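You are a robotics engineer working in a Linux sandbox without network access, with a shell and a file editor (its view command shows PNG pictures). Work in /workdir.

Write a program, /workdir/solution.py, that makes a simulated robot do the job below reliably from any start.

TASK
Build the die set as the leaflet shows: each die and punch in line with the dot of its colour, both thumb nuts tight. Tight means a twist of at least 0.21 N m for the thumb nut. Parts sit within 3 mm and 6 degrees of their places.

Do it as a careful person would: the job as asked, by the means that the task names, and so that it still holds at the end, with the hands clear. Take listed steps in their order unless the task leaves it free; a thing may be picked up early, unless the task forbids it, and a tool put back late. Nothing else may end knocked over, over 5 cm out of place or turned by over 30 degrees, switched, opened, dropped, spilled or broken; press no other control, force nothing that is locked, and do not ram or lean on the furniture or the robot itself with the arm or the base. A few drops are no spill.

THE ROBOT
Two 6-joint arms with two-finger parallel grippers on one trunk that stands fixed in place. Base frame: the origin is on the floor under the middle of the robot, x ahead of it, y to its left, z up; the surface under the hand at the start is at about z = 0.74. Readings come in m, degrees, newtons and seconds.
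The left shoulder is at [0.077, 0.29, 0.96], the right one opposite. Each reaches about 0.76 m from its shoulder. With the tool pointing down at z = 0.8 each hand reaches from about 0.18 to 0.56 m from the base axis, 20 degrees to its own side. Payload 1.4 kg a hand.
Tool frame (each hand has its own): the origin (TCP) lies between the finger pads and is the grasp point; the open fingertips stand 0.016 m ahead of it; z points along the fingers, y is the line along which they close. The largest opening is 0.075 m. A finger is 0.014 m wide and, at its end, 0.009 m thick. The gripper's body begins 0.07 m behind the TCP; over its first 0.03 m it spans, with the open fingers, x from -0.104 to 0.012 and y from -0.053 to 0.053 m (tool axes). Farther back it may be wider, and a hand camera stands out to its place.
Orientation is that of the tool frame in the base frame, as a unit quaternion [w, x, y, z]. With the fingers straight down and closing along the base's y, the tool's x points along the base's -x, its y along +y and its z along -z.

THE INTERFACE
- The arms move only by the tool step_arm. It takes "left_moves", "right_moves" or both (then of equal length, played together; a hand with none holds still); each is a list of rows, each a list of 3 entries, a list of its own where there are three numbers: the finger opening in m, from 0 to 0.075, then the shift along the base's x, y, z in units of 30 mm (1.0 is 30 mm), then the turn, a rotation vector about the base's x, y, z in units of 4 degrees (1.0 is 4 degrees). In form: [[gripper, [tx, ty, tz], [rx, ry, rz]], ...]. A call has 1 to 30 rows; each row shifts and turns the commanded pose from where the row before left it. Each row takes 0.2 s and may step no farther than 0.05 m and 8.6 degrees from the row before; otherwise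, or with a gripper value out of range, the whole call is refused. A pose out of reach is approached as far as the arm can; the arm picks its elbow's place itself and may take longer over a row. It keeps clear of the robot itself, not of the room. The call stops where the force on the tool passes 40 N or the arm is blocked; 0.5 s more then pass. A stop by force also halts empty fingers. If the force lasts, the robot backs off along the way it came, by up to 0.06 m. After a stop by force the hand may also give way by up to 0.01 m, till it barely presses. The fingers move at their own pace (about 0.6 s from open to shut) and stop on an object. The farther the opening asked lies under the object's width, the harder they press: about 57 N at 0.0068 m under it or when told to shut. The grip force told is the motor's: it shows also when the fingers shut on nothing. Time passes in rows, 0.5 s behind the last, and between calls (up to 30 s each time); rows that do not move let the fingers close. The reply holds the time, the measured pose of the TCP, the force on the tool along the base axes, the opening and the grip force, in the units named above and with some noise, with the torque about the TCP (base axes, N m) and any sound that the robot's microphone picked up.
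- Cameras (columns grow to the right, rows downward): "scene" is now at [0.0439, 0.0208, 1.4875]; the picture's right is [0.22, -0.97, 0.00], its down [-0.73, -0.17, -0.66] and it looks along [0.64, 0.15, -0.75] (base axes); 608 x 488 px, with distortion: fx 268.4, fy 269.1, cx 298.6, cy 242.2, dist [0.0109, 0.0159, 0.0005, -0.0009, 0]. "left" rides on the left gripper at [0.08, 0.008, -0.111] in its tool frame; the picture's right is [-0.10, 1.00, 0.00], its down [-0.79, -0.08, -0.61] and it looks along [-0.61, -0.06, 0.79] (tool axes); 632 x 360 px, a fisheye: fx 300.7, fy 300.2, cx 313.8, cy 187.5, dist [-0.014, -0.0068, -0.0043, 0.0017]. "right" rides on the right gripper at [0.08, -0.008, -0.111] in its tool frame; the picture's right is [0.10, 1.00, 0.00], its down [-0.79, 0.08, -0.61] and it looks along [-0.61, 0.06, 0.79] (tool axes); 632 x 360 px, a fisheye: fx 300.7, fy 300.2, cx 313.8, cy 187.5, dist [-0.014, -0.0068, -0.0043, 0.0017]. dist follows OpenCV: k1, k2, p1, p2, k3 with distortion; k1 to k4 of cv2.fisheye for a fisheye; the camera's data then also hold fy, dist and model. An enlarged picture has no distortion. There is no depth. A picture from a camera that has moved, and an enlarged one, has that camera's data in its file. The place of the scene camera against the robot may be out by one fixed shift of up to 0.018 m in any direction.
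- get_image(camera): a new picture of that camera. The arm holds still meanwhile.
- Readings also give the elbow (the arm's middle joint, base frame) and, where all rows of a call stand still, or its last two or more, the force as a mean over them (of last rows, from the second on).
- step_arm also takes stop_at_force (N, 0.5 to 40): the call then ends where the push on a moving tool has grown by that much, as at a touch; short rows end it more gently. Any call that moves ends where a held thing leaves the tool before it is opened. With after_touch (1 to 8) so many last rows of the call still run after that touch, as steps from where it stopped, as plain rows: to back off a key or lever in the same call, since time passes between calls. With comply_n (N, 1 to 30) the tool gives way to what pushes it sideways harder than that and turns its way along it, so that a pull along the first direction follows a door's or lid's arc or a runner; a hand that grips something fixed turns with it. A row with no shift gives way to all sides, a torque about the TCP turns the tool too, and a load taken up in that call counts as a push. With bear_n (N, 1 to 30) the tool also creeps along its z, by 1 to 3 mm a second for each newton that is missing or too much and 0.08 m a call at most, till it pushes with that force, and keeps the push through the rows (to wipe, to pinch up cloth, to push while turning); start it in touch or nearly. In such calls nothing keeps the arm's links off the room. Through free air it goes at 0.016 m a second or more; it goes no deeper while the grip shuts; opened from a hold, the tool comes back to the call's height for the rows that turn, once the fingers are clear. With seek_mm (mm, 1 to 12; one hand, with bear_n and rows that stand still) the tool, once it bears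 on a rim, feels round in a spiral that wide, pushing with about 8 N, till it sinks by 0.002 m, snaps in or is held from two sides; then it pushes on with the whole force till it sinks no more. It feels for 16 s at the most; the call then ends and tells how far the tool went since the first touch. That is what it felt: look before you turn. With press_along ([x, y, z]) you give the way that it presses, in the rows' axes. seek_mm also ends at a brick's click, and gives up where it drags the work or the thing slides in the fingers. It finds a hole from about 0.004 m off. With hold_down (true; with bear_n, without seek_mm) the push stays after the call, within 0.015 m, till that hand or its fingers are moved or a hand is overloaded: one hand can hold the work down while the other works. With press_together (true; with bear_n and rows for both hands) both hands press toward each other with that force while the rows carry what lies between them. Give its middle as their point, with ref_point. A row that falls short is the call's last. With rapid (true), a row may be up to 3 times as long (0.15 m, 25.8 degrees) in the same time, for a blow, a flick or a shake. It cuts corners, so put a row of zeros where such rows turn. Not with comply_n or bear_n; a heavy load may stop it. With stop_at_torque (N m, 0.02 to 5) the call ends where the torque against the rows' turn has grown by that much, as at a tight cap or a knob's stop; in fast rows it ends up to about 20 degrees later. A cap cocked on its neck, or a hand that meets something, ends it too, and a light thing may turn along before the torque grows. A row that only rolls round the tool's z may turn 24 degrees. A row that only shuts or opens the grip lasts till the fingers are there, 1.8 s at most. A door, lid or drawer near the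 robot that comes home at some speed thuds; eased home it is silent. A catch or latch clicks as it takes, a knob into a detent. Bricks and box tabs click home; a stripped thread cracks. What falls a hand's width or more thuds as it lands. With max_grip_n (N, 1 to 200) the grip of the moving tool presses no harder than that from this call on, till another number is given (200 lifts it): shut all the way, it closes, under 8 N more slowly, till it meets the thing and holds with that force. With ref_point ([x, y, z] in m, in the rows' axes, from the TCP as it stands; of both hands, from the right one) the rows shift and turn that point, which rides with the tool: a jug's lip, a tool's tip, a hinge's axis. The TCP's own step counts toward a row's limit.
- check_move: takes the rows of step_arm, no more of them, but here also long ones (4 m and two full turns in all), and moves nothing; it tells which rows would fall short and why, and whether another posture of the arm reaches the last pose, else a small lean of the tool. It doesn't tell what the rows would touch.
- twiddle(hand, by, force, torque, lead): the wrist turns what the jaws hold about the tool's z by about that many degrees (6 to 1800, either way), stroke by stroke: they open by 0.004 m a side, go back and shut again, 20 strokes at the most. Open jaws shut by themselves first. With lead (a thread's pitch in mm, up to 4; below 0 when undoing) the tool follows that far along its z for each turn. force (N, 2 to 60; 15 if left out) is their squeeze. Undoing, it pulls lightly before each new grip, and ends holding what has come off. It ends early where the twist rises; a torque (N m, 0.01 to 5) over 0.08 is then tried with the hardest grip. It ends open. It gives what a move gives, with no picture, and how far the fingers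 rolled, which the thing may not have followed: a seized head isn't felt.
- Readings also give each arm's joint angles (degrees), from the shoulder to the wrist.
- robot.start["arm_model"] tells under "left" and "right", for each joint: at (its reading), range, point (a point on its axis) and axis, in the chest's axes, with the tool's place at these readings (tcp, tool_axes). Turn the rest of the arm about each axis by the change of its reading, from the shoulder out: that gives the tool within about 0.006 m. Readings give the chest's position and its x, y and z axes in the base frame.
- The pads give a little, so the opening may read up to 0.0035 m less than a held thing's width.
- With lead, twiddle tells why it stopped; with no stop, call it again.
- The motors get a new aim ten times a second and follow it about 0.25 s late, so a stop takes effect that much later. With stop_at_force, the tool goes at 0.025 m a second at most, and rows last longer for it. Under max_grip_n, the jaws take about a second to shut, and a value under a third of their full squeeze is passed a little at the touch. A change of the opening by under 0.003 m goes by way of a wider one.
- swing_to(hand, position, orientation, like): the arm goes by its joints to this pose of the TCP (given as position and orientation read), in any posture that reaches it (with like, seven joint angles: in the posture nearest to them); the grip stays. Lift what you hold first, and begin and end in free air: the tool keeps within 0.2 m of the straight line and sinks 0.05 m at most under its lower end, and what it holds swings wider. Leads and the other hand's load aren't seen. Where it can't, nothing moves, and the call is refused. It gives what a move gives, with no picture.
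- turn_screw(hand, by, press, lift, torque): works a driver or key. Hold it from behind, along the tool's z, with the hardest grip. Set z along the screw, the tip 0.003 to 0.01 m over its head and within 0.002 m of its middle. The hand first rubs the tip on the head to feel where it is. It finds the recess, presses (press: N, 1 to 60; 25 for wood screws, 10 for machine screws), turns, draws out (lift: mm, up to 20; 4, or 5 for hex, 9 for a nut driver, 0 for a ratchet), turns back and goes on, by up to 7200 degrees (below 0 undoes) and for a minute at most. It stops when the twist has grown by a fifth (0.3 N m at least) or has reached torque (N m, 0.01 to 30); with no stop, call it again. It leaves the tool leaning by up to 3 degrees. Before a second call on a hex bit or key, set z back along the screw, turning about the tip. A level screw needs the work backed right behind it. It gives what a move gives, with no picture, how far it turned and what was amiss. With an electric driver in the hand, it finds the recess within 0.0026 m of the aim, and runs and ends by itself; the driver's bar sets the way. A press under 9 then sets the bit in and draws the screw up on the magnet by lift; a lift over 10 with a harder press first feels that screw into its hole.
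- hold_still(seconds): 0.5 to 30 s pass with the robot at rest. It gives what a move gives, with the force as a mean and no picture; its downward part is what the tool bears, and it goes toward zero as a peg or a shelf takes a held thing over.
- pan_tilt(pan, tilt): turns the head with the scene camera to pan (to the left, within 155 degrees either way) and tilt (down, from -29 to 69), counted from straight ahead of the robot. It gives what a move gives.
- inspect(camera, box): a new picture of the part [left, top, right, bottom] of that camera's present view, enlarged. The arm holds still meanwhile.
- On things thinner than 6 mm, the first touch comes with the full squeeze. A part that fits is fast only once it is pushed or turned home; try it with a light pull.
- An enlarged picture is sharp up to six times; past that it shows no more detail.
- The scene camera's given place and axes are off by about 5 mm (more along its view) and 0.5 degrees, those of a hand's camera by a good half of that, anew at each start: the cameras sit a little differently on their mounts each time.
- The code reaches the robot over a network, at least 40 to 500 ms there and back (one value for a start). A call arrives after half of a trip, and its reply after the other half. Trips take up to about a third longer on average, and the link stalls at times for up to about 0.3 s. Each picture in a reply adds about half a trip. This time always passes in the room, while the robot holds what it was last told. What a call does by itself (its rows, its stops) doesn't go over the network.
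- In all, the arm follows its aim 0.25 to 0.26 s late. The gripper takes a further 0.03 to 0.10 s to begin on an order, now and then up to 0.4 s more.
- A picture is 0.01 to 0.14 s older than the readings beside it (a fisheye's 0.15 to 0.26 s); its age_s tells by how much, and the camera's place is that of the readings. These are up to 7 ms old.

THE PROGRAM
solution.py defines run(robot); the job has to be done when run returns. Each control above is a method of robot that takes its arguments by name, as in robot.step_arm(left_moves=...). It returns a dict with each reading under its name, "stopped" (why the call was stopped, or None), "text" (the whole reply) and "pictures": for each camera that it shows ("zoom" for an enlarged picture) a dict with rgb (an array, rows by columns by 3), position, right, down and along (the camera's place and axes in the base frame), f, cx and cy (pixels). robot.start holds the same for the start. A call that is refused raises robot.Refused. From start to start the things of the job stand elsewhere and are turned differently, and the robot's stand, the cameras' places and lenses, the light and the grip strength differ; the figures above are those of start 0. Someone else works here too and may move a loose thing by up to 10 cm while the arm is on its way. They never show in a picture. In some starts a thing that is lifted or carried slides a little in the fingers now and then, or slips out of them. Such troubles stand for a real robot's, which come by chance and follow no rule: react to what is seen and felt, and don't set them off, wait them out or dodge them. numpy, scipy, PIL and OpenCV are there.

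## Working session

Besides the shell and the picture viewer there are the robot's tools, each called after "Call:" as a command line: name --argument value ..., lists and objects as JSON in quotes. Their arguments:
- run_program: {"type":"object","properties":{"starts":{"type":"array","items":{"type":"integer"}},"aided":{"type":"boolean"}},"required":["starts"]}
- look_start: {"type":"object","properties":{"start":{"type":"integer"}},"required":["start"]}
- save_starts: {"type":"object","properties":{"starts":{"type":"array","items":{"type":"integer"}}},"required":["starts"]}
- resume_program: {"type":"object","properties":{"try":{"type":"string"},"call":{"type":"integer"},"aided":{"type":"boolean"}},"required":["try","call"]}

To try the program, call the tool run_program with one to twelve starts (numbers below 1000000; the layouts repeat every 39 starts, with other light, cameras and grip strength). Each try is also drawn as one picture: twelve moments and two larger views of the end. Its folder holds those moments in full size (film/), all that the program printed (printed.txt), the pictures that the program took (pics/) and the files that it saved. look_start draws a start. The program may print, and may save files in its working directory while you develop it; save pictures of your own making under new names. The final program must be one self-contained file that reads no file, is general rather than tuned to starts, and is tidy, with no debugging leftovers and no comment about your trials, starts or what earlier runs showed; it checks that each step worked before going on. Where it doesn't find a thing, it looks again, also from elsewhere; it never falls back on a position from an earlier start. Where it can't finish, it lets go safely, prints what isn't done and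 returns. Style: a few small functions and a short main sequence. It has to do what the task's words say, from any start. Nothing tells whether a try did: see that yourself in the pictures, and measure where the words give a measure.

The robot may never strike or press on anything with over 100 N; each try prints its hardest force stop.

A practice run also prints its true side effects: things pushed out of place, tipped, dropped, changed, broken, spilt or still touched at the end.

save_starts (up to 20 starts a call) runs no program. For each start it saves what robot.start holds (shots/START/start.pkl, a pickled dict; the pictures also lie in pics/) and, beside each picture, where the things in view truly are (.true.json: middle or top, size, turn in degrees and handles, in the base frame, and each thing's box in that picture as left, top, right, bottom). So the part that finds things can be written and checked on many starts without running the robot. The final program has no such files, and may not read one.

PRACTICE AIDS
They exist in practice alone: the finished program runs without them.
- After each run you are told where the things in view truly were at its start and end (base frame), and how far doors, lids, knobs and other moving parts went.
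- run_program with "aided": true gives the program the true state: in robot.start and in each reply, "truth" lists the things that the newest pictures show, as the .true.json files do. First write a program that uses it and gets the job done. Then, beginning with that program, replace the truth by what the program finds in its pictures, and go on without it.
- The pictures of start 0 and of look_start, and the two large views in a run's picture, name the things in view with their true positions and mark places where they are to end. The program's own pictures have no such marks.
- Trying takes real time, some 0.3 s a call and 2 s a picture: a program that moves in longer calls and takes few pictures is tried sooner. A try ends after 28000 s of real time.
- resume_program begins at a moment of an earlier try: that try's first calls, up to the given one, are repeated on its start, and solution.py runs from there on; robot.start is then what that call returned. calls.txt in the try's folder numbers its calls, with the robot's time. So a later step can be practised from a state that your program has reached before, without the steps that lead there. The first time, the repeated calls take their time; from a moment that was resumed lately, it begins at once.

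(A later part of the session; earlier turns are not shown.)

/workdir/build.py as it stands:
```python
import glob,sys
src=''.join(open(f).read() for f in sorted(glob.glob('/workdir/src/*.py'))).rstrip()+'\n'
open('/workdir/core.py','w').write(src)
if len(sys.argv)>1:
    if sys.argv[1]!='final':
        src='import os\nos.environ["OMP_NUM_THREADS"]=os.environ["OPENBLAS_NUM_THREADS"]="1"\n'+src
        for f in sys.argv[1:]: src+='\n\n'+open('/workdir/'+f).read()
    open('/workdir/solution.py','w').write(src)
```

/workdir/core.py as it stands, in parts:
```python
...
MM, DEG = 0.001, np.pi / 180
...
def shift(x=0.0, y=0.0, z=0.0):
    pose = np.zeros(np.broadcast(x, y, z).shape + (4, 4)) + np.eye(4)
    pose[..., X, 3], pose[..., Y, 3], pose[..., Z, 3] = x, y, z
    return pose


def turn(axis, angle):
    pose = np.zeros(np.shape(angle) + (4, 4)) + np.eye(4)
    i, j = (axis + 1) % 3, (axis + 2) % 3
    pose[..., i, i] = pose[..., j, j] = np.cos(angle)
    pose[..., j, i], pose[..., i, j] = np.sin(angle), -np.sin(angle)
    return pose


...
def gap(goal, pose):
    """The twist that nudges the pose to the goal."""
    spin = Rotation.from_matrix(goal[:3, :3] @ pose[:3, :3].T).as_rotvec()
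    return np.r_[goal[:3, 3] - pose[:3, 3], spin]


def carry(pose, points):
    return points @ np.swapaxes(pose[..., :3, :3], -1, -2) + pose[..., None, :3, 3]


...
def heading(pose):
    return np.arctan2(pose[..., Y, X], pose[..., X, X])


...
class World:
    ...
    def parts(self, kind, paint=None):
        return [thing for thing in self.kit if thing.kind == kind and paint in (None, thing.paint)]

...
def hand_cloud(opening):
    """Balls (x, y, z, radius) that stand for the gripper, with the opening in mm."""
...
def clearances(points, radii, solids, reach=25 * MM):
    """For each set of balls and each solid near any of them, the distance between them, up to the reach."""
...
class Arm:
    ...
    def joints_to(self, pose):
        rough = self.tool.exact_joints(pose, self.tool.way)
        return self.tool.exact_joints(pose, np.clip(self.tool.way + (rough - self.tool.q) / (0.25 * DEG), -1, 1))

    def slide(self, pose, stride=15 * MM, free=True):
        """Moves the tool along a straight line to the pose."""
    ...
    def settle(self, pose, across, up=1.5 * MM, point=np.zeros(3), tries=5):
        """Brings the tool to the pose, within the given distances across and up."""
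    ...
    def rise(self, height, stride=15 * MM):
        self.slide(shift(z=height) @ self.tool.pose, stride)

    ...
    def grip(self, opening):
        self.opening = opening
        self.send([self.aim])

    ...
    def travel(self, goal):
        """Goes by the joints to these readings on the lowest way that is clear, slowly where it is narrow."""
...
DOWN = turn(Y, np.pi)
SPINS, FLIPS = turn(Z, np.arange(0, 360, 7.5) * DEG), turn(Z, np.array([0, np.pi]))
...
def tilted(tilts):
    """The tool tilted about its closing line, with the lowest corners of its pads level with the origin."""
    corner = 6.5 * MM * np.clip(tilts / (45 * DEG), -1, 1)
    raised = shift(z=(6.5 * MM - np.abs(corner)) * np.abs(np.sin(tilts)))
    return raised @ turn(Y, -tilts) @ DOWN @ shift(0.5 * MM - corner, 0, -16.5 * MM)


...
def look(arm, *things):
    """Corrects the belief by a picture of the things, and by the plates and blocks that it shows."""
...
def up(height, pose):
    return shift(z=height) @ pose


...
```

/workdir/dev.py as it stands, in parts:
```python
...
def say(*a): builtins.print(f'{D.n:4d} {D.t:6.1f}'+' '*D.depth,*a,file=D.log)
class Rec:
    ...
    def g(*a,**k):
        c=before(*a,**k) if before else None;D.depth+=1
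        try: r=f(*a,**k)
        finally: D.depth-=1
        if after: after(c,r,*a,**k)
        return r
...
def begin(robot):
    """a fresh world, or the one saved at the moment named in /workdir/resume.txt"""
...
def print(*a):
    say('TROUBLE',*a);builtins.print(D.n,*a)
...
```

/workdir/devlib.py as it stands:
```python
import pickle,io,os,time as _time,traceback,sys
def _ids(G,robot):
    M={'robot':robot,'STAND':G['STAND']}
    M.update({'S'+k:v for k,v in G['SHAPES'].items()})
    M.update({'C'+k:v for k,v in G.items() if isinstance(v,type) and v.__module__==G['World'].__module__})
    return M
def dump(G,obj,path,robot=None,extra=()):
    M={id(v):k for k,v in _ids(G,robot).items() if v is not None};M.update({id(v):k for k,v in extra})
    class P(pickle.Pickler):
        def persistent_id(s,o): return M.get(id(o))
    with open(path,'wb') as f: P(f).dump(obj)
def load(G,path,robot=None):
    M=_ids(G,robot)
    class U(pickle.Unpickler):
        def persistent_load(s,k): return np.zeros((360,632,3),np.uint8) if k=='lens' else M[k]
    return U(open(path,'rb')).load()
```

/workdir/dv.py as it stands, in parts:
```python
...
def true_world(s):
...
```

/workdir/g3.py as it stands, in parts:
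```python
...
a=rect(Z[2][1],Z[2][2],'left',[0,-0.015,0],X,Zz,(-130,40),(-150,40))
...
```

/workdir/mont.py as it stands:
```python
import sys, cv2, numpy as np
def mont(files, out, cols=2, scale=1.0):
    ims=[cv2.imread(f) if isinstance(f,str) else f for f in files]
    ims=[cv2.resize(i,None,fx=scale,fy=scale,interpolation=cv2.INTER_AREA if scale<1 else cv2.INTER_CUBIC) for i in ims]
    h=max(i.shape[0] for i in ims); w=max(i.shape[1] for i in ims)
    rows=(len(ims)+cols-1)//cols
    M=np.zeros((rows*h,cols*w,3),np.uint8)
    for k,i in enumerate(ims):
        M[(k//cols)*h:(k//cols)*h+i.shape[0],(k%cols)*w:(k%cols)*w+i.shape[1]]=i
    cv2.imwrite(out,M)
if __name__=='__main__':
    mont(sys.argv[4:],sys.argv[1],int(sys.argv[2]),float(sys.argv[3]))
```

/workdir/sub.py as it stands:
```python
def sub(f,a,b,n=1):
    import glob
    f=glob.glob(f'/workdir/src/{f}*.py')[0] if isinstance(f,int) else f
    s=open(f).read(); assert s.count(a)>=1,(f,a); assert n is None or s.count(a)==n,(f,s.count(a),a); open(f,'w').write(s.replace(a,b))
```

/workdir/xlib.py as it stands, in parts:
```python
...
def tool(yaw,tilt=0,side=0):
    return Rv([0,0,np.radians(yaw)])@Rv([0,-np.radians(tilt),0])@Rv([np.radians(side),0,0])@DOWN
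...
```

```bash
cd /workdir && tail -c 2500 /tmp/bash_jobs.1000/86d28baed4c1/stdout; grep -v 'slide\|travel\|over\|grip' tmp/fake0/dev.log | head -50 | cut -c1-140
```

```text
FAIL the red die is not in its place
0 calls 209 sim 235s cpu 97s picks 10

FAIL the red die is not in its place
2 calls 229 sim 274s cpu 121s picks 11

FAIL the red die is not in its place
3 calls 210 sim 239s cpu 91s picks 10

FAIL the red die is not in its place
5 calls 232 sim 276s cpu 130s picks 11
23:14.6/-2.4 32:24.1/-2.7 
FAIL the yellow die is not in its place
7 calls 260 sim 315s cpu 113s picks 12

FAIL the yellow die is not in its place
9 calls 235 sim 264s cpu 124s picks 11
47:0.4/1.3 
FAIL the green die is not in its place
10 calls 184 sim 205s cpu 86s picks 9

FAIL the red die is not in its place
11 calls 208 sim 246s cpu 116s picks 10

FAIL the red die is not in its place
12 calls 230 sim 268s cpu 105s picks 11

324 the silver punch plate cannot be reached
326 the silver punch plate cannot be reached
FAIL the silver punch plate is not in its place
16 calls 326 sim 423s cpu 28s picks 10

18 calls 512 sim 623s cpu 42s picks 17

FAIL the yellow die is not in its place
13 calls 276 sim 342s cpu 102s picks 13

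  19   39.5 plan cost 4.3 0.6s
  19   39.5 PICK green die left tilt -10 roll 0 [-0.8 -0.6 32. ]
  28   50.1 hold [-0.  0. -0. -0. -0. -0.]
  28   50.1 PUT green die silver base [-37.5   0.   12. ]
  28   50.1  release 0.0
  45   67.9 result green die [-0.  0.  0.] L0.0
  45   67.9 plan cost 44.0 10.7s
  45   67.9 PICK red die right tilt 0 roll 0 [-0.3 -0.4 31. ]
  56   91.1 hold [ 0.1  0.  -0.  -0.  -0.   0. ]
  56   91.1 PUT red die None [ 396.6 -107.2  740. ]
  56   91.1  release 0.0
  65  101.1 result red die [ 0.  -0.1 -0.5] L0.0
  65  101.1 plan cost 42.1 9.8s
  65  101.1 PICK red die right tilt 0 roll 0 [-0.3 -0.4 31. ]
  74  109.5 hold [-0.   0.  -0.1 -0.   0.   0. ]
  74  109.5 PUT red die None [396.7 -77.2 740. ]
  74  109.5  release 0.0
  83  118.3 result red die [ 0.1  0.  -0.6] L0.0
  83  118.3 plan cost 42.2 10.0s
  83  118.3 PICK red die right tilt 10 roll 0 [-1.9 -0.3 31.8]
  92  127.9 hold [ 0.1  0.  -0.1  0.   0.   0. ]
  92  127.9 PUT red die None [396.9 -47.2 740. ]
  92  127.9  release 0.0
 101  136.3 result red die [ 0.1  0.  -0.6] L0.0
 101  136.3 plan cost 42.2 9.8s
 101  136.3 PICK red die right tilt 10 roll 0 [-1.9 -0.3 31.8]
 110  144.7 hold [-0. -0. -0.  0.  0.  0.]
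 110  144.7 PUT red die None [396.9 -47.2 740. ]
 110  144.7  release 0.0
 119  152.7 result red die [-0.   0.  -0.6] L0.0
 119  152.7 plan cost 42.2 9.2s
 119  152.7 PICK red die right tilt 10 roll 0 [-1.9 -0.3 31.8]
 128  161.1 hold [-0. -0. -0. -0.  0. -0.]
 128  161.1 PUT red die None [396.9 -47.2 740. ]
 128  161.1  release 0.0
 137  169.1 result red die [-0.1  0.  -0.6] L0.0
 137  169.1 plan cost 42.2 9.0s
 137  169.1 PICK red die right tilt 10 roll 0 [-1.9 -0.3 31.8]
 146  177.5 hold [-0.1 -0.  -0.   0.   0.   0. ]
 146  177.5 PUT red die None [396.9 -47.2 740. ]
 146  177.5  release 0.0
 155  185.5 result red die [-0.1  0.  -0.6] L0.0
 155  185.5 plan cost 42.2 10.3s
 155  185.5 PICK red die right tilt 10 roll 0 [-1.9 -0.3 31.8]
 164  193.9 hold [-0.1 -0.  -0.   0.   0.   0. ]
 164  193.9 PUT red die None [396.9 -47.2 740. ]
 164  193.9  release 0.0
 173  201.9 result red die [-0.   0.  -0.6] L0.0
 173  201.9 plan cost 42.2 10.4s
 173  201.9 PICK red die right tilt 10 roll 0 [-1.9 -0.3 31.8]
```

View /workdir/start0/pics/000_scene.png

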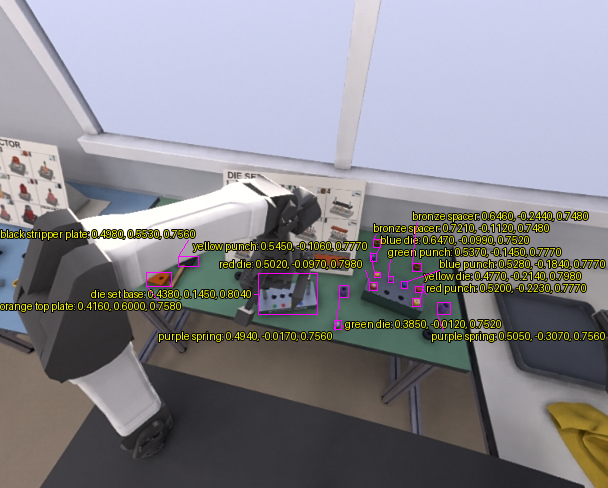

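```bash
cd /workdir && cat > t_die.py <<'E'
from dv import *
w=true_world(0);base=w.base;die=w.parts('die','red')[0];g=w.parts('die','green')[0]
B=base.pose
sol=[(s,B) for s in base.shape.solids]+[(s,B@shift(x*MM,0,.012)) for x in (-37.5,12.5) for s in g.shape.solids]
names=['blk','p-','s-','p+','s+','d1h','d1s','d2h','d2s']
arm=w.arms[0]
cl=hand_cloud(26)
def gaps(tools,balls): 
    P=carry(tools,balls[:,:3]);return np.array([clearances(P,balls[:,3],[s]).min(1) for s in sol]).T
for tip in (14.5,17):
  print('tip',tip)
  for tilt in (-45,-30,-20,-10,0,10,20,28,35,42,48):
    H=shift(z=tip*MM)@tilted(np.array([tilt*DEG]))[0]
    T=B@shift(-12.5*MM,0,.012)@SPINS@H
    G=gaps(T,cl)[:,1:]/MM
    sight=np.linspace(arm.camera.local[:3,3],[14*MM,0,-6*MM],20)
    S=clearances(carry(T,sight),np.zeros(20),sol,6*MM).min(1)/MM
    print(f'{tilt:4d}',' '.join(f'{v:3.0f}' if s>-2 else '  x' for v,s in zip(G.min(1)[:25],S)))
print('    ',' '.join(f'{a:3.0f}' for a in np.arange(25)*7.5))
E
python t_die.py
```

```text
tip 14.5
 -45  -7  -7  -6  -5  -5  -5  -6  -6  -6  -5  -5  -5  -3  -5  -5  -5  -6  -6  -6  -6  -5  -7  -6  -2  -3
 -30 -22 -19 -13  -6  -6  -7  -5  -5  -4  -4  -6  -6  -4  -6  -6  -4  -4  -6  -5  -7  -6  -6  -7  -5  -4
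 -20 -31 -31 -22 -12  -5  -7  -6  -3  -5  -5  -5  -5  -5  -5  -5  -5  -5  -6  -4  -6  -6  -6  -9 -11 -11
 -10 -18 -18 -18 -15  -6  -5  -5  -3  -5  -5  -5  -4  -4  -4  -5  -5  -5  -4  -4  -6 -12 -18 -18 -18 -18
   0 -10 -10  -9  -5  -4  -3  -5  -1  -3  -3  -3  -3  -3  -3  -3  -5  -3  -6  -7 -10 -10 -10 -10 -10 -10
  10   x  -2  -3  -7  -4  -5  -3  -2  -4  -5  -5  -4  -4  -4  -5  -5  -4  -5  -5  -5  -7  -6  -4  -3  -6
  20   x  -1  -3  -4  -3  -4  -3  -3  -5  -5  -5  -5  -5  -5  -5  -5  -5  -3  -4  -7  -3  -4  -3  -1   0
  28   x  -2  -7  -6  -3  -5  -5  -6  -6  -5  -5  -5  -5  -5  -5  -3  -3  -3  -4  -3  -3  -3  -2   1   1
  35   x  -5  -5  -6  -6  -5  -7  -6  -3  -5  -6  -6  -4  -6  -6  -3  -2  -2  -5  -7  -3  -2  -3  -4   x
  42   x -10 -10 -10 -10 -10  -6  -6  -3  -4  -5  -5  -4  -5  -5  -4  -2  -2  -7  -3  -7 -10 -10 -10 -10
  48   x -16 -16 -16 -12  -6  -4  -6  -3  -4  -5  -5  -4  -5  -5  -4  -3  -3  -6  -3  -6 -15 -16 -16   x
tip 17
 -45  -7  -7  -6  -6  -6  -6  -6  -5  -5  -4  -2  -5  -5  -5  -2  -4  -5  -5  -6  -6  -6  -7  -6  -2  -3
 -30 -22 -19 -13  -5  -5  -7  -4  -3  -3  -3  -4  -5  -5  -5  -4  -3  -3  -6  -5  -7  -6  -5  -7  -5  -4
 -20 -28 -28 -22 -12  -5  -7  -6  -2  -2  -3  -5  -5  -5  -5  -5  -3  -3  -6  -4  -6  -6  -6  -7 -11 -11
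 -10 -16 -16 -16 -15  -6  -5  -5  -3  -5  -5  -5  -6  -6  -6  -5  -5  -5  -5  -4  -6 -12 -16 -16 -16 -16
   0  -8  -8  -8  -5  -4  -1  -5  -1  -4  -5  -5  -5  -5  -5  -5  -5  -4  -6  -7  -8  -8  -8  -8  -8  -8
  10   x  -2  -3  -7  -4  -5  -3  -2  -5  -5  -5  -6  -6  -6  -5  -5  -4  -5  -5  -5  -7  -6  -4  -2  -3
  20   x  -1  -3  -2  -3  -4  -3  -3  -3  -5  -5  -5  -5  -5  -5  -5  -3  -4  -4  -7  -3  -4  -3   0   1
  28   x  -2  -6  -6  -3  -5  -5  -6  -3  -5  -5  -5  -5  -5  -5  -3  -1  -3  -3  -3  -3  -3  -4   2   4
  35   x  -3  -5  -5  -6  -4  -7  -6  -3  -5  -4  -4  -4  -4  -4  -3  -1  -1  -5  -7  -3  -1  -3  -3   x
  42   x  -8  -8  -8  -8  -8  -6  -6  -3  -3  -3  -4  -4  -4  -3  -3  -1  -2  -5  -3  -7  -8  -8  -8  -8
  48   x -14 -14 -14 -12  -6  -4  -6  -3  -3  -3  -4  -4  -4  -3  -3  -1  -1  -6  -3  -6 -14 -14 -14   x
       0   8  15  22  30  38  45  52  60  68  75  82  90  98 105 112 120 128 135 142 150 158 165 172 180
```

```bash
cd /workdir && cat x9.py; ls runs | tail -8; cat runs/024*/printed.txt | head -70
```

```text
def probe(arm,start,d,spin,n=12):
    w=arm.world;start=np.array(start,float);d=np.array(d,float)
    pose=lambda p: shift(*(w.base.pose@shift(.063,0,.128))[:3,3])@turn(Z,spin)@DOWN@shift(*-p*MM)
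    at=lambda:(inv(arm.tool.pose)@w.base.pose@shift(.063,0,.128))[:3,3]/MM
    arm.slide(pose(np.r_[start[:2],32]));arm.slide(pose(start));look(arm,w.base);arm.settle(pose(start),1*MM,1*MM,tries=2)
    out=[]
    for k in range(1,n):
        arm.slide(pose(start+d*4*k),4*MM,free=False);out.append(at())
        if (start+d*4*k-at())@d>4.5: break
    F=D.last[arm.name+'_force'];look(arm,w.base)
    say('PROBE',start,d,'got',*out[-2:],at(),'F',F)
    arm.slide(pose(start));arm.slide(pose(np.r_[start[:2],32]))
@guarded
def run(robot):
    rob,w,st=begin(robot);arm=w.arms[0]
    arm.grip(17*MM);spin=np.radians(-90)
    arm.travel(arm.joints_to(shift(*(w.base.pose@shift(.063,0,.128+.04))[:3,3])@turn(Z,spin)@DOWN))
    P=[((-22,12,10),(1,0,0)),((-46,12,-1),(1,0,0)),((-46,-12,-8),(1,0,0)),((-76,14,-20),(1,0,0)),((-114,16,-39),(1,0,0)),((-118,16,-55),(1,0,0)),
       ((22,12,10),(-1,0,0)),((25,12,-3),(-1,0,0)),((26,14,-22),(-1,0,0)),((28,16,-50),(-1,0,0)),
       ((0,32,10),(0,-1,0)),((0,35,-3),(0,-1,0)),((-20,-35,-3),(0,1,0)),((0,42,-22),(0,-1,0)),((-40,-42,-22),(0,1,0)),((0,52,-40),(0,-1,0)),((-60,-55,-55),(0,1,0)),
       ((-50,47,-50),(0,0,-1)),((-90,0,-50),(0,0,-1)),((-20,-47,-50),(0,0,-1))]
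    for p,d in P:
        try: probe(arm,p,d,spin)
        except Trouble as e: say(e);arm.rise(.08)
021_start13
021_start3
021_start5
022_start0
022_start13
022_start3
023_start3
024_start3
cpu 15
```

```bash
cd /workdir && grep -h PROBE runs/023*/dev.log runs/024*/dev.log | sed 's/  */ /g; s/\[ /[/g; s/ \]/]/g' | cut -c1-140; cat resume.txt; cat x10.py | head -20; grep CHECKPOINT runs/022_start3/dev.log; cat g3.py | head -30
```

```text
 41 65.5 PROBE -14 11 model 9.0 got [-14.2 10.8 5.5] [-14.1 10.8 5.] F [-1.4, 1.8, 7.0] room -0.9
 50 75.8 PROBE -20 -11 model 2.0 got [-20.3 -10.8 4.8] [-20. -11.2 4.4] F [-0.2, -1.0, 6.9] room 0.6
 56 82.9 PROBE -28 11 model -11.5 got [-28.6 10.7 5.1] [-28.6 11. 4.5] F [2.9, -0.8, 8.6] room 5.9
 65 93.9 PROBE -40 -12 model -18.5 got [-40.6 -12.1 -13.1] [-40.5 -12.6 -13.5] F [0.5, 0.2, 11.0] room 4.8
 71 101.4 PROBE -55 13 model -31.5 got [-53.9 13.6 -13.3] F [1.2, -2.6, 7.6] room 8.3
 78 110.2 PROBE -75 -14 model -39.5 got [-74.8 -14.2 -30.9] [-75.2 -14.5 -32.9] F [-1.2, 0.5, 6.6] room 4.5
 88 123.9 PROBE -20 0 model -68.5 got [-19.9 -0.4 -62.8] [-19.7 0. -63.2] F [-1.1, 1.9, 9.8] room 1.7
 96 135.3 PROBE -50 0 model -68.5 got [-50. 0.2 -63.2] [-50. 0.4 -63.6] F [-2.5, 2.2, 11.0] room 2.2
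 105 148.1 PROBE 0 0 model -68.5 got [0.2 0.1 -66.1] [0.4 0.1 -68.3] F [-1.2, -0.3, 6.0] room -0.3
 112 157.6 PROBE 0 24 model -21.5 got [0.3 24.2 -10.3] [0.3 24.1 -10.5] F [2.0, -1.4, 8.0] room 1.7
 118 165.1 PROBE -30 26 model -26.5 got [-30.4 25.9 -12.1] [-29.8 26.1 -12.9] F [2.7, -1.3, 7.6] room 2.5
 126 175.7 PROBE -60 32 model -34.0 got [-60.6 31.7 -31.3] [-60.1 32. -33.3] F [-1.2, 0.6, 6.3] room 0.6
 138 191.4 PROBE 0 40 model -68.5 got [0.4 40.8 -76.1] [2.7 41.3 -79.4] F [-0.6, -0.8, 4.7] room 1.0
 146 203.5 PROBE 20 12 model -100 got [19.7 11.9 -81.9] F [0.0, -0.7, 3.7] room 1.5
 157 218.2 PROBE 45 10 model -100 got [40.5 9.9 -65.5] F [-12.2, 0.8, 23.8] room 21.4
 38 60.6 PROBE [-22. 12. 10.] [1. 0. 0.] got [-11.7 12.8 9.8] [-10.7 12.6 9.3] [-11.4 11.8 10.6] F [-3.1, 4.5, 0.6]
 49 72.1 PROBE [-46. 12. -1.] [1. 0. 0.] got [-35.8 13.1 -3.1] [-35.3 13.4 -2.9] [-36. 13.2 -2.5] F [-1.9, 3.1, -0.1]
 60 84.2 PROBE [-46. -12. -8.] [1. 0. 0.] got [-36.4 -12. -7.1] [-35.7 -12.2 -7.4] [-35.9 -12.6 -7.] F [-4.1, 4.0, -0.2]
 75 101.2 PROBE [-76. 14. -20.] [1. 0. 0.] got [-55.3 13.9 -20.3] [-54.7 14. -20.5] [-55. 13.6 -19.7] F [-2.2, 5.2, 0.6]
 90 118.9 PROBE [-114. 16. -39.] [1. 0. 0.] got [-83.2 15.7 -38.5] [-82.6 15.4 -39.2] [-82.9 14.8 -38.9] F [-1.0, 4.3, 1.0]
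 102 133.6 PROBE [-118. 16. -55.] [1. 0. 0.] got [-99. 16. -55.7] [-98.7 15.7 -55.8] [-98.9 15.1 -55.7] F [1.4, 3.3, -2.2]
 113 148.4 PROBE [22. 12. 10.] [-1. 0. 0.] got [10.2 11.8 10.] [10. 11.7 9.7] [10.6 10.8 9.9] F [3.9, -5.7, 0.2]
 125 160.7 PROBE [25. 12. -3.] [-1. 0. 0.] got [11.7 12. -2.9] [11.3 12. -3.1] [11.5 11.3 -2.8] F [2.1, -5.3, -0.9]
 136 172.9 PROBE [26. 14. -22.] [-1. 0. 0.] got [13.4 14. -22.4] [13. 13.8 -22.6] [13.2 13.5 -22.5] F [2.5, -4.0, 0.6]
 147 186.0 PROBE [28. 16. -50.] [-1. 0. 0.] got [14.3 16.4 -50.7] [13.4 16.7 -50.4] [13.3 15.8 -50.4] F [2.0, -4.7, -0.7]
 157 197.2 PROBE [0. 32. 10.] [0. -1. 0.] got [0.3 22.1 9.] [0.6 21.7 8.7] [0.6 21.4 9.1] F [-4.0, -0.6, -0.9]
 169 209.6 PROBE [0. 35. -3.] [0. -1. 0.] got [0.4 22.9 -4.3] [-0.4 22.1 -4.9] [-0.2 22.3 -4.6] F [-6.2, -0.2, 0.4]
 182 224.1 PROBE [-20. -35. -3.] [0. 1. 0.] got [-20.1 -22.2 -2.6] [-19.1 -21.4 -2.1] [-19. -22.5 -2.] F [6.0, 0.8, -1.0]
 192 235.7 PROBE [0. 42. -22.] [0. -1. 0.] got [-1.5 31.2 -22.5] [-1.7 30.7 -22.8] [-2.3 30.4 -22.9] F [-5.1, 1.3, 0.3]
 204 250.2 PROBE [-40. -42. -22.] [0. 1. 0.] got [-39.1 -30. -21.8] [-39. -29.1 -21.6] [-38.6 -30.7 -21.5] F [6.5, -0.5, -1.3]
 216 265.1 PROBE [0. 52. -40.] [0. -1. 0.] got [0.2 37.1 -39.8] [0.3 36.7 -41.8] [-0.3 36.4 -41.7] F [-4.8, 0.1, 0.3]
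 228 281.2 PROBE [-60. -55. -55.] [0. 1. 0.] got [-59.4 -38.2 -55.] [-58.9 -37.6 -54.7] [-59.1 -38.7 -54.4] F [5.7, 0.4, -1.5]
 240 296.8 PROBE [-50. 47. -50.] [0. 0. -1.] got [-50.1 46.8 -62.9] [-50.3 46.6 -63.3] [-51.2 46.5 -62.9] F [-3.3, 2.2, 8.1]
 255 315.1 PROBE [-90. 0. -50.] [0. 0. -1.] got [-90. -0.3 -75.6] [-89.7 -0.5 -76.] [-90.1 -0.3 -75.3] F [-2.1, 1.0, 8.2]
 267 329.6 PROBE [-20. -47. -50.] [0. 0. -1.] got [-19.9 -47. -62.7] [-19.8 -47. -62.8] [-19.8 -47. -62.2] F [-2.1, 0.8, 7.6]
022_start3 27
@guarded
def run(robot):
    rob,w,st=begin(robot)
    L,R=w.arms
    L.park()
    for p,tilt,az in (((.40,-.25,.92),60,0),((.40,-.25,1.15),30,0),((.42,-.25,.93),62,55)):
        R.travel(R.joints_to(shift(*p)@turn(Z,az*DEG)@turn(Y,-tilt*DEG)@DOWN))
        R.view(carry(R.camera.pose,np.array([[-1,-1,1.],[1,1,1]])))
  27   48.4 CHECKPOINT 27
  59   83.2 CHECKPOINT 59
  83  112.6 CHECKPOINT 83
from vlib import *
from mont import mont
def rect(p,l,h,O,U,V,ur,vr,s=4):
    pt=np.array(l[h+'_position']);Rt=qmat(l[h+'_orientation'])
    u,v=np.meshgrid(np.arange(ur[0]*s,ur[1]*s)/s/1000,np.arange(vr[0]*s,vr[1]*s)/s/1000)
    P=(np.array(O)+u[...,None]*U+v[...,None]*V)@Rt.T+pt
    uv=proj(p,(P-p['position'])@camR(p)).astype(np.float32)
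    im=cv2.remap(p['rgb'][:,:,::-1].copy(),uv[...,0],uv[...,1],cv2.INTER_CUBIC);im=(255*(im/255.)**0.6).astype(np.uint8)
    for a in range(-200,200,20):
        if ur[0]<=a<ur[1]:cv2.line(im,((a-ur[0])*s,0),((a-ur[0])*s,9999),(0,200,255),1);cv2.putText(im,str(a),((a-ur[0])*s+2,12),0,.4,(0,0,255))
        if vr[0]<=a<vr[1]:cv2.line(im,(0,(a-vr[0])*s),(9999,(a-vr[0])*s),(0,200,255),1);cv2.putText(im,str(a),(2,(a-vr[0])*s-2),0,.4,(0,0,255))
    return im
Z=zooms('runs/005_start13');X,Y,Zz=np.eye(3)
a=rect(Z[2][1],Z[2][2],'left',[0,-0.015,0],X,Zz,(-130,40),(-150,40))
b=rect(Z[4][1],Z[4][2],'left',[-0.03,0,0],Y,Zz,(-70,70),(-150,40))
Z=zooms('runs/004_start1')
c=rect(Z[0][1],Z[0][2],'left',[0,-0.0375,0],X,Zz,(-110,40),(-150,40))
cv2.imwrite('tmp/a.png',np.hstack([a,b,c]))
```

```bash
cd /workdir && python g3.py && python -c "
import cv2;im=cv2.imread('tmp/a.png');print(im.shape);cv2.imwrite('tmp/a.png',cv2.resize(im,None,fx=.7,fy=.7,interpolation=cv2.INTER_AREA))"
```

```text
(760, 1840, 3)
```

View /workdir/tmp/a.png

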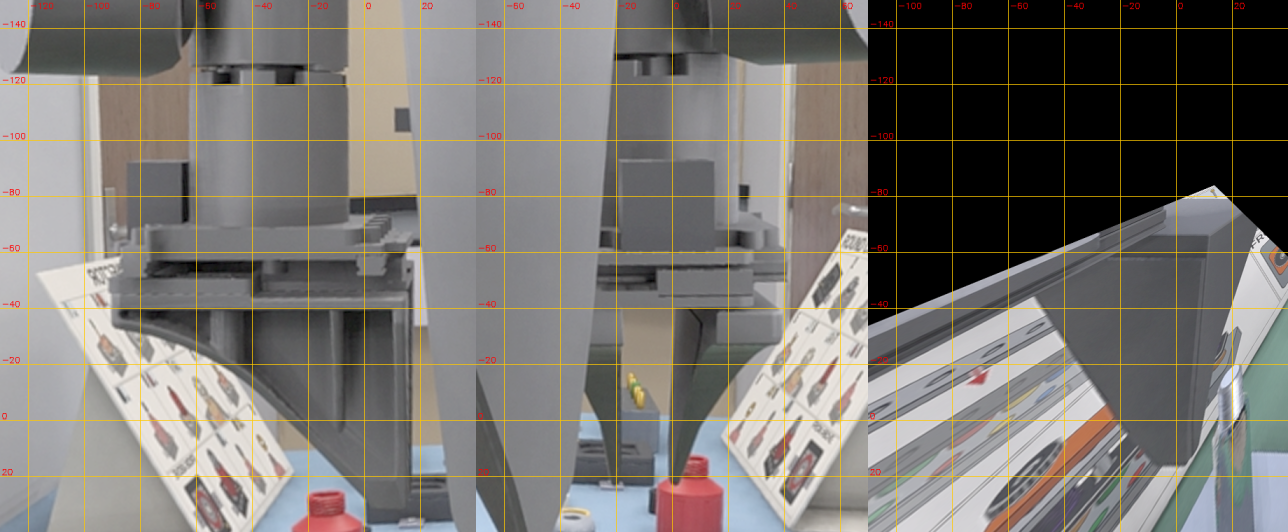

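```bash
cd /workdir && cat > x12.py <<'E'
def probe(arm,start,d,spin,tilt,n=10):
    w=arm.world;start=np.array(start,float);d=np.array(d,float)/norm(d)
    pose=lambda p: shift(*(w.base.pose@shift(.063,0,.128))[:3,3])@turn(Z,spin)@turn(Y,-tilt*DEG)@DOWN@shift(*-p*MM)
    at=lambda:(inv(arm.tool.pose)@w.base.pose@shift(.063,0,.128))[:3,3]/MM
    top=up(.125,pose(start))
    if norm(gap(top,arm.tool.pose)[3:])>.1 or D.far: arm.slide(up(top[Z,3]-arm.tool.pose[Z,3],arm.tool.pose),30*MM);arm.slide(top,30*MM)
    arm.slide(pose(start));look(arm,w.base);arm.settle(pose(start),1*MM,1*MM,tries=2)
    out=[]
    for k in range(1,n):
        arm.slide(pose(start+d*4*k),4*MM,free=False);out.append(at())
        if (start+d*4*k-at())@d>4.5: break
    F=D.last[arm.name+'_force'];look(arm,w.base)
    say('PROBE',tilt,start,d,'got',*out[-2:],at(),'F',F,'END' if k==n-1 else '')
    arm.slide(pose(start))
@guarded
def run(robot):
    rob,w,st=begin(robot);arm=w.arms[0]
    arm.grip(17*MM);spin=heading(w.base.pose)%np.pi-np.pi/2
    spin=spin if abs(spin+np.pi/2)<np.pi/2 else spin-np.pi
    T=shift(*(w.base.pose@shift(.063,0,.128+.04))[:3,3])@turn(Z,spin)@DOWN
    arm.travel(arm.joints_to(T));s=np.sign((inv(T)@w.base.pose)[1,3]);say('side',s,spin/DEG,heading(w.base.pose)/DEG)
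    P=[(0,(24,0,-82),(-1,0,0)),(0,(24,20,-82),(-1,0,0)),(0,(24,34,-82),(-1,0,0)),(0,(24,48,-82),(-1,0,0)),
       (0,(-2,66,-82),(0,-1,0)),(0,(-22,66,-82),(0,-1,0)),(0,(-44,66,-82),(0,-1,0)),(0,(-62,66,-82),(0,-1,0)),(0,(-76,66,-82),(0,-1,0)),(0,(-90,66,-82),(0,-1,0)),
       (0,(-44,66,-68),(0,-1,0)),(0,(-64,66,-68),(0,-1,0)),(0,(-76,66,-68),(0,-1,0)),(0,(-90,66,-68),(0,-1,0)),
       (0,(-66,47,-54),(0,0,-1)),(0,(-76,47,-54),(0,0,-1)),(0,(-88,47,-54),(0,0,-1)),(0,(-66,0,-54),(0,0,-1)),(0,(-78,0,-54),(0,0,-1)),(0,(-101,0,-54),(0,0,-1)),
       (0,(-6,47,-54),(0,0,-1)),
       (30,(26,0,-95),(-1,0,0)),(30,(26,18,-95),(-1,0,0)),(30,(26,32,-95),(-1,0,0)),(30,(26,44,-95),(-1,0,0)),(30,(36,4,-108),(-1,0,0))]
    last=None
    for t,p,d in P:
        D.far=last!=d or d[2]!=0;last=d
        try: probe(arm,np.array(p)*[1,s,1],np.array(d)*[1,s,1],spin,t,8 if d[2] else 10)
        except Trouble as e: say(e);arm.rise(.12);last=None
E
python build.py dev.py x12.py; cat resume.txt
```

```text
022_start3 27
```

Call:
resume_program --try "022_start3" --call 27 --aided true

```text
start 3: the program ran to its end; ended at 139 s after 76 calls; force stops 0; side effects: none; picture: runs/025_start3/film.png
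truly, at the start (base frame, m): die set base middle [0.319, 0.273, 0.804], turned -65.0 degrees; green die middle [0.279, -0.067, 0.752], turned 142.0 degrees; green punch middle [0.39, -0.103, 0.777], turned -100.0 degrees; red die middle [0.353, -0.056, 0.798], turned -100.0 degrees; red punch middle [0.376, -0.182, 0.777], turned -100.0 degrees; yellow die middle [0.333, -0.174, 0.798], turned -100.0 degrees; yellow punch middle [0.396, -0.064, 0.777], turned -100.0 degrees; blue die middle [0.262, -0.213, 0.752], turned -152.0 degrees; blue punch middle [0.383, -0.142, 0.777], turned -100.0 degrees; black stripper plate middle [0.367, 0.618, 0.756], turned -96.0 degrees; silver punch plate middle [0.442, 0.611, 0.757], turned -96.0 degrees; orange top plate middle [0.258, 0.529, 0.752], turned 119.0 degrees; bronze spacer middle [0.275, -0.015, 0.748], turned 86.0 degrees; purple spring middle [0.284, 0.057, 0.756], turned -159.0 degrees; bronze spacer middle [0.258, -0.112, 0.748], turned 165.0 degrees; purple spring middle [0.344, 0.082, 0.756], turned 30.0 degrees
truly, at the end (base frame, m): die set base middle [0.319, 0.273, 0.804], turned -65.0 degrees; green die middle [0.279, -0.067, 0.752], turned 142.0 degrees; green punch middle [0.39, -0.103, 0.777], turned -100.0 degrees; red die middle [0.353, -0.056, 0.798], turned -100.0 degrees; red punch middle [0.376, -0.182, 0.777], turned -100.0 degrees; yellow die middle [0.333, -0.174, 0.798], turned -100.0 degrees; yellow punch middle [0.396, -0.064, 0.777], turned -100.0 degrees; blue die middle [0.262, -0.213, 0.752], turned -152.0 degrees; blue punch middle [0.383, -0.142, 0.777], turned -100.0 degrees; black stripper plate middle [0.367, 0.618, 0.756], turned -96.0 degrees; silver punch plate middle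 [0.442, 0.611, 0.757], turned -96.0 degrees; orange top plate middle [0.258, 0.529, 0.752], turned 119.0 degrees; bronze spacer middle [0.275, -0.015, 0.748], turned 86.0 degrees; purple spring middle [0.284, 0.057, 0.756], turned -159.0 degrees; bronze spacer middle [0.258, -0.112, 0.748], turned 165.0 degrees; purple spring middle [0.344, 0.082, 0.756], turned 30.0 degrees
EXC 103 Trouble('the left arm is held up')
cpu 6
```

```bash
cd /workdir && grep -h 'PROBE\|side\|held' runs/025*/dev.log | sed 's/  */ /g; s/\[ /[/g; s/ \]/]/g' | cut -c1-140; tail -32 runs/025*/dev.log | head -22 | cut -c1-150
```

```text
 29 52.8 side -1.0 -154.4054794083365 -64.4054794083365
 40 64.7 PROBE 0 [24. -0. -82.] [-1. -0. 0.] got [15. 9. -82.8] [14.3 9.2 -83.1] [13.8 7.8 -82.] F [-8.6, -1.5, 3.0] 
 52 79.0 PROBE 0 [24. -20. -82.] [-1. -0. 0.] got [14.3 -13.4 -82.4] [13.8 -13.4 -82.8] [13.5 -13.8 -82.4] F [-6.8, 0.5, 2.3] 
 64 93.0 PROBE 0 [24. -34. -82.] [-1. -0. 0.] got [16.2 -26.1 -81.4] [14. -24.3 -81.4] [13.9 -24.6 -81.5] F [-4.5, -1.3, 0.0] 
 71 99.1 PROBE 0 [24. -48. -82.] [-1. -0. 0.] got [25.9 -46.3 -81.3] [26.1 -46.5 -81.2] F [-3.0, 1.5, 0.9] 
 88 119.8 PROBE 0 [-2. -66. -82.] [0. 1. 0.] got [6.7 -38.4 -84.8] [6.6 -37.2 -85.] [6.2 -39.2 -84.7] F [2.0, -8.1, -1.5] END
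 99 131.5 PROBE 0 [-22. -66. -82.] [0. 1. 0.] got [-11.6 -52.6 -82.8] [-11.4 -52. -82.8] [-11.5 -53.1 -82.5] F [4.6, -6.1, -1.5] 
 102 135.7 the left arm is held up
 raise Trouble(f"the {self.name} arm is held up")
<run_path>.Trouble: the left arm is held up
 raise Trouble(f"the {self.name} arm is held up")
<run_path>.Trouble: the left arm is held up
  File "solution.py", line 1740, in g
    try: r=f(*a,**k)
           ~^^^^^^^^
  File "solution.py", line 1061, in slide
    self.follow(path, stride, free)
    ~~~~~~~~~~~^^^^^^^^^^^^^^^^^^^^
  File "solution.py", line 1043, in follow
    raise Trouble(f"the {self.name} arm is held up")
<run_path>.Trouble: the left arm is held up

During handling of the above exception, another exception occurred:

Traceback (most recent call last):
  File "solution.py", line 1786, in run
    try: f(robot)
         ~^^^^^^^
  File "solution.py", line 1843, in run
    except Trouble as e: say(e);arm.rise(.12);last=None
                                ~~~~~~~~^^^^^
  File "solution.py", line 1077, in rise
    self.slide(shift(z=height) @ self.tool.pose, stride)
    ~~~~~~~~~~^^^^^^^^^^^^^^^^^^^^^^^^^^^^^^^^^^^^^^^^^^
```

```bash
cd /workdir && python - <<'E'
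from sub import sub
sub('x12.py',"    spin=spin if abs(spin+np.pi/2)<np.pi/2 else spin-np.pi\n","")
sub('x12.py',"""(0,(24,0,-82),(-1,0,0)),(0,(24,20,-82),(-1,0,0)),(0,(24,34,-82),(-1,0,0)),(0,(24,48,-82),(-1,0,0)),
       (0,(-2,66,-82),(0,-1,0)),(0,(-22,66,-82),(0,-1,0)),""","""(0,(-28,66,-82),(0,-1,0)),""")
sub('x12.py',"except Trouble as e: say(e);arm.rise(.12);last=None","except Trouble as e: say(e);arm.slide(up(.12,arm.tool.pose),free=False);last=None")
E
python build.py dev.py x12.py
```

```text
(no output)
```

Call:
resume_program --try "022_start3" --call 27 --aided true

```text
start 3: the program ran to its end; ended at 339 s after 254 calls; force stops 0; side effects: none; picture: runs/026_start3/film.png
truly, at the start (base frame, m): die set base middle [0.319, 0.273, 0.804], turned -65.0 degrees; green die middle [0.279, -0.067, 0.752], turned 142.0 degrees; green punch middle [0.39, -0.103, 0.777], turned -100.0 degrees; red die middle [0.353, -0.056, 0.798], turned -100.0 degrees; red punch middle [0.376, -0.182, 0.777], turned -100.0 degrees; yellow die middle [0.333, -0.174, 0.798], turned -100.0 degrees; yellow punch middle [0.396, -0.064, 0.777], turned -100.0 degrees; blue die middle [0.262, -0.213, 0.752], turned -152.0 degrees; blue punch middle [0.383, -0.142, 0.777], turned -100.0 degrees; black stripper plate middle [0.367, 0.618, 0.756], turned -96.0 degrees; silver punch plate middle [0.442, 0.611, 0.757], turned -96.0 degrees; orange top plate middle [0.258, 0.529, 0.752], turned 119.0 degrees; bronze spacer middle [0.275, -0.015, 0.748], turned 86.0 degrees; purple spring middle [0.284, 0.057, 0.756], turned -159.0 degrees; bronze spacer middle [0.258, -0.112, 0.748], turned 165.0 degrees; purple spring middle [0.344, 0.082,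 0.756], turned 30.0 degrees
truly, at the end (base frame, m): die set base middle [0.319, 0.273, 0.804], turned -65.0 degrees; green die middle [0.279, -0.067, 0.752], turned 142.0 degrees; green punch middle [0.39, -0.103, 0.777], turned -100.0 degrees; red die middle [0.353, -0.056, 0.798], turned -100.0 degrees; red punch middle [0.376, -0.182, 0.777], turned -100.0 degrees; yellow die middle [0.333, -0.174, 0.798], turned -100.0 degrees; yellow punch middle [0.396, -0.064, 0.777], turned -100.0 degrees; blue die middle [0.262, -0.213, 0.752], turned -152.0 degrees; blue punch middle [0.383, -0.142, 0.777], turned -100.0 degrees; black stripper plate middle [0.367, 0.618, 0.756], turned -96.0 degrees; silver punch plate middle [0.442, 0.611, 0.757], turned -96.0 degrees; orange top plate middle [0.258, 0.529, 0.752], turned 119.0 degrees; bronze spacer middle [0.275, -0.015, 0.748], turned 86.0 degrees; purple spring middle [0.284, 0.057, 0.756], turned -159.0 degrees; bronze spacer middle [0.258, -0.112, 0.748], turned 165.0 degrees; purple spring middle [0.344, 0.082, 0.756], turned 30.0 degrees
cpu 19
```

```bash
cd /workdir && grep -h 'PROBE\|side\|held\|!!' runs/026*/dev.log | sed 's/  */ /g; s/\[ /[/g; s/ \]/]/g' | cut -c1-140
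```

```text
 29 52.8 side 1.0 25.594520591663493 -64.4054794083365
 41 66.2 PROBE 0 [-28. 66. -82.] [0. -1. 0.] got [-28. 53.9 -82.3] [-28.2 52.8 -82.1] [-27.3 53.8 -82.] F [3.3, -6.7, -1.9] 
 51 76.8 PROBE 0 [-44. 66. -82.] [0. -1. 0.] got [-43.8 53.3 -82.3] [-44.2 52.2 -82.1] [-43.4 53.7 -82.3] F [3.5, -5.4, -4.1] 
 61 87.3 PROBE 0 [-62. 66. -82.] [0. -1. 0.] got [-62.6 53.4 -82.] [-62.8 52.7 -82.1] [-62.3 53.8 -81.9] F [3.2, -5.3, -0.9] 
 71 97.8 PROBE 0 [-76. 66. -82.] [0. -1. 0.] got [-76.9 52.9 -81.8] [-76.8 52.2 -82.] [-76.6 52.6 -81.7] F [2.6, -4.7, -0.9] 
 84 111.1 PROBE 0 [-90. 66. -82.] [0. -1. 0.] got [-90.1 41.7 -81.8] [-89.9 41.2 -81.9] [-89.4 41.5 -81.8] F [2.6, -6.3, -0.4] 
 94 121.8 PROBE 0 [-44. 66. -68.] [0. -1. 0.] got [-44.4 53.8 -67.7] [-44.3 53.5 -67.8] [-44.7 53.7 -67.8] F [4.1, -5.4, -0.3] 
 104 132.0 PROBE 0 [-64. 66. -68.] [0. -1. 0.] got [-64. 53.8 -68.8] [-64.1 52.9 -68.5] [-63.6 53.8 -68.1] F [4.0, -7.7, -1.2] 
 114 142.1 PROBE 0 [-76. 66. -68.] [0. -1. 0.] got [-74.8 53.5 -68.] [-75.5 53. -67.8] [-74.8 53.7 -67.5] F [3.4, -4.4, -2.2] 
 129 158.5 PROBE 0 [-90. 66. -68.] [0. -1. 0.] got [-89.1 38. -66.9] [-88.7 37.4 -67.] [-88.5 38.1 -66.7] F [2.6, -5.0, -0.7] END
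 140 172.4 PROBE 0 [-66. 47. -54.] [0. 0. -1.] got [-65.9 47.4 -62.9] [-65.8 47.3 -63.2] [-66.1 47.3 -62.3] F [0.0, -0.9, 6.9] 
 152 187.0 PROBE 0 [-76. 47. -54.] [0. 0. -1.] got [-76.4 46.3 -63.] [-76.4 46.3 -63.2] [-76.4 46. -62.7] F [-0.1, -1.7, 7.8] 
 165 202.6 PROBE 0 [-88. 47. -54.] [0. 0. -1.] got [-88.1 46.4 -78.4] [-88.4 46.4 -81.6] [-88. 45.3 -81.5] F [0.3, 0.4, 2.1] END
 176 216.4 PROBE 0 [-66. 0. -54.] [0. 0. -1.] got [-66.4 0.2 -63.2] [-66.4 0.3 -63.6] [-66.3 0.1 -62.9] F [-4.4, -0.8, 9.3] 
 188 230.7 PROBE 0 [-78. 0. -54.] [0. 0. -1.] got [-78.2 -0. -71.2] [-78.2 0.1 -71.7] [-78.4 -0.3 -71.4] F [-1.5, -1.1, 8.5] 
 202 247.9 PROBE 0 [-101. 0. -54.] [0. 0. -1.] got [-101.3 -0.1 -78.3] [-101. 0.3 -81.3] [-101. 0.2 -81.6] F [0.1, -0.3, 1.9] END
 217 267.0 PROBE 0 [-6. 47. -54.] [0. 0. -1.] got [-6.5 46.7 -77.7] [-6. 47.2 -80.5] [-6. 47.3 -80.5] F [0.8, -0.5, 1.7] END
 230 283.7 PROBE 30 [26. 0. -95.] [-1. 0. 0.] got [14.1 1.1 -95.3] [13.5 3.1 -96.9] [13.8 2.4 -96.8] F [4.8, 1.4, 1.1] 
 240 293.6 PROBE 30 [26. 18. -95.] [-1. 0. 0.] got [15.7 18.6 -95.2] [15.3 19.1 -95.7] [14.5 18.8 -96.] F [3.7, 0.8, -0.8] 
 251 304.6 PROBE 30 [26. 32. -95.] [-1. 0. 0.] got [12.1 34.5 -95.7] [11.5 35.2 -96.] [11.1 34.9 -96.3] F [4.0, -0.4, -1.2] 
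 266 320.7 PROBE 30 [26. 44. -95.] [-1. 0. 0.] got [-3.1 47.9 -96.4] [-6.5 48.9 -95.8] [-6.9 48.9 -96.] F [3.0, -1.1, 0.7] END
 280 336.5 PROBE 30 [36. 4. -108.] [-1. 0. 0.] got [10.2 4.6 -108.6] [9.2 6.1 -109.3] [8.7 6. -109.2] F [3.7, -0.1, -0.6] 
```

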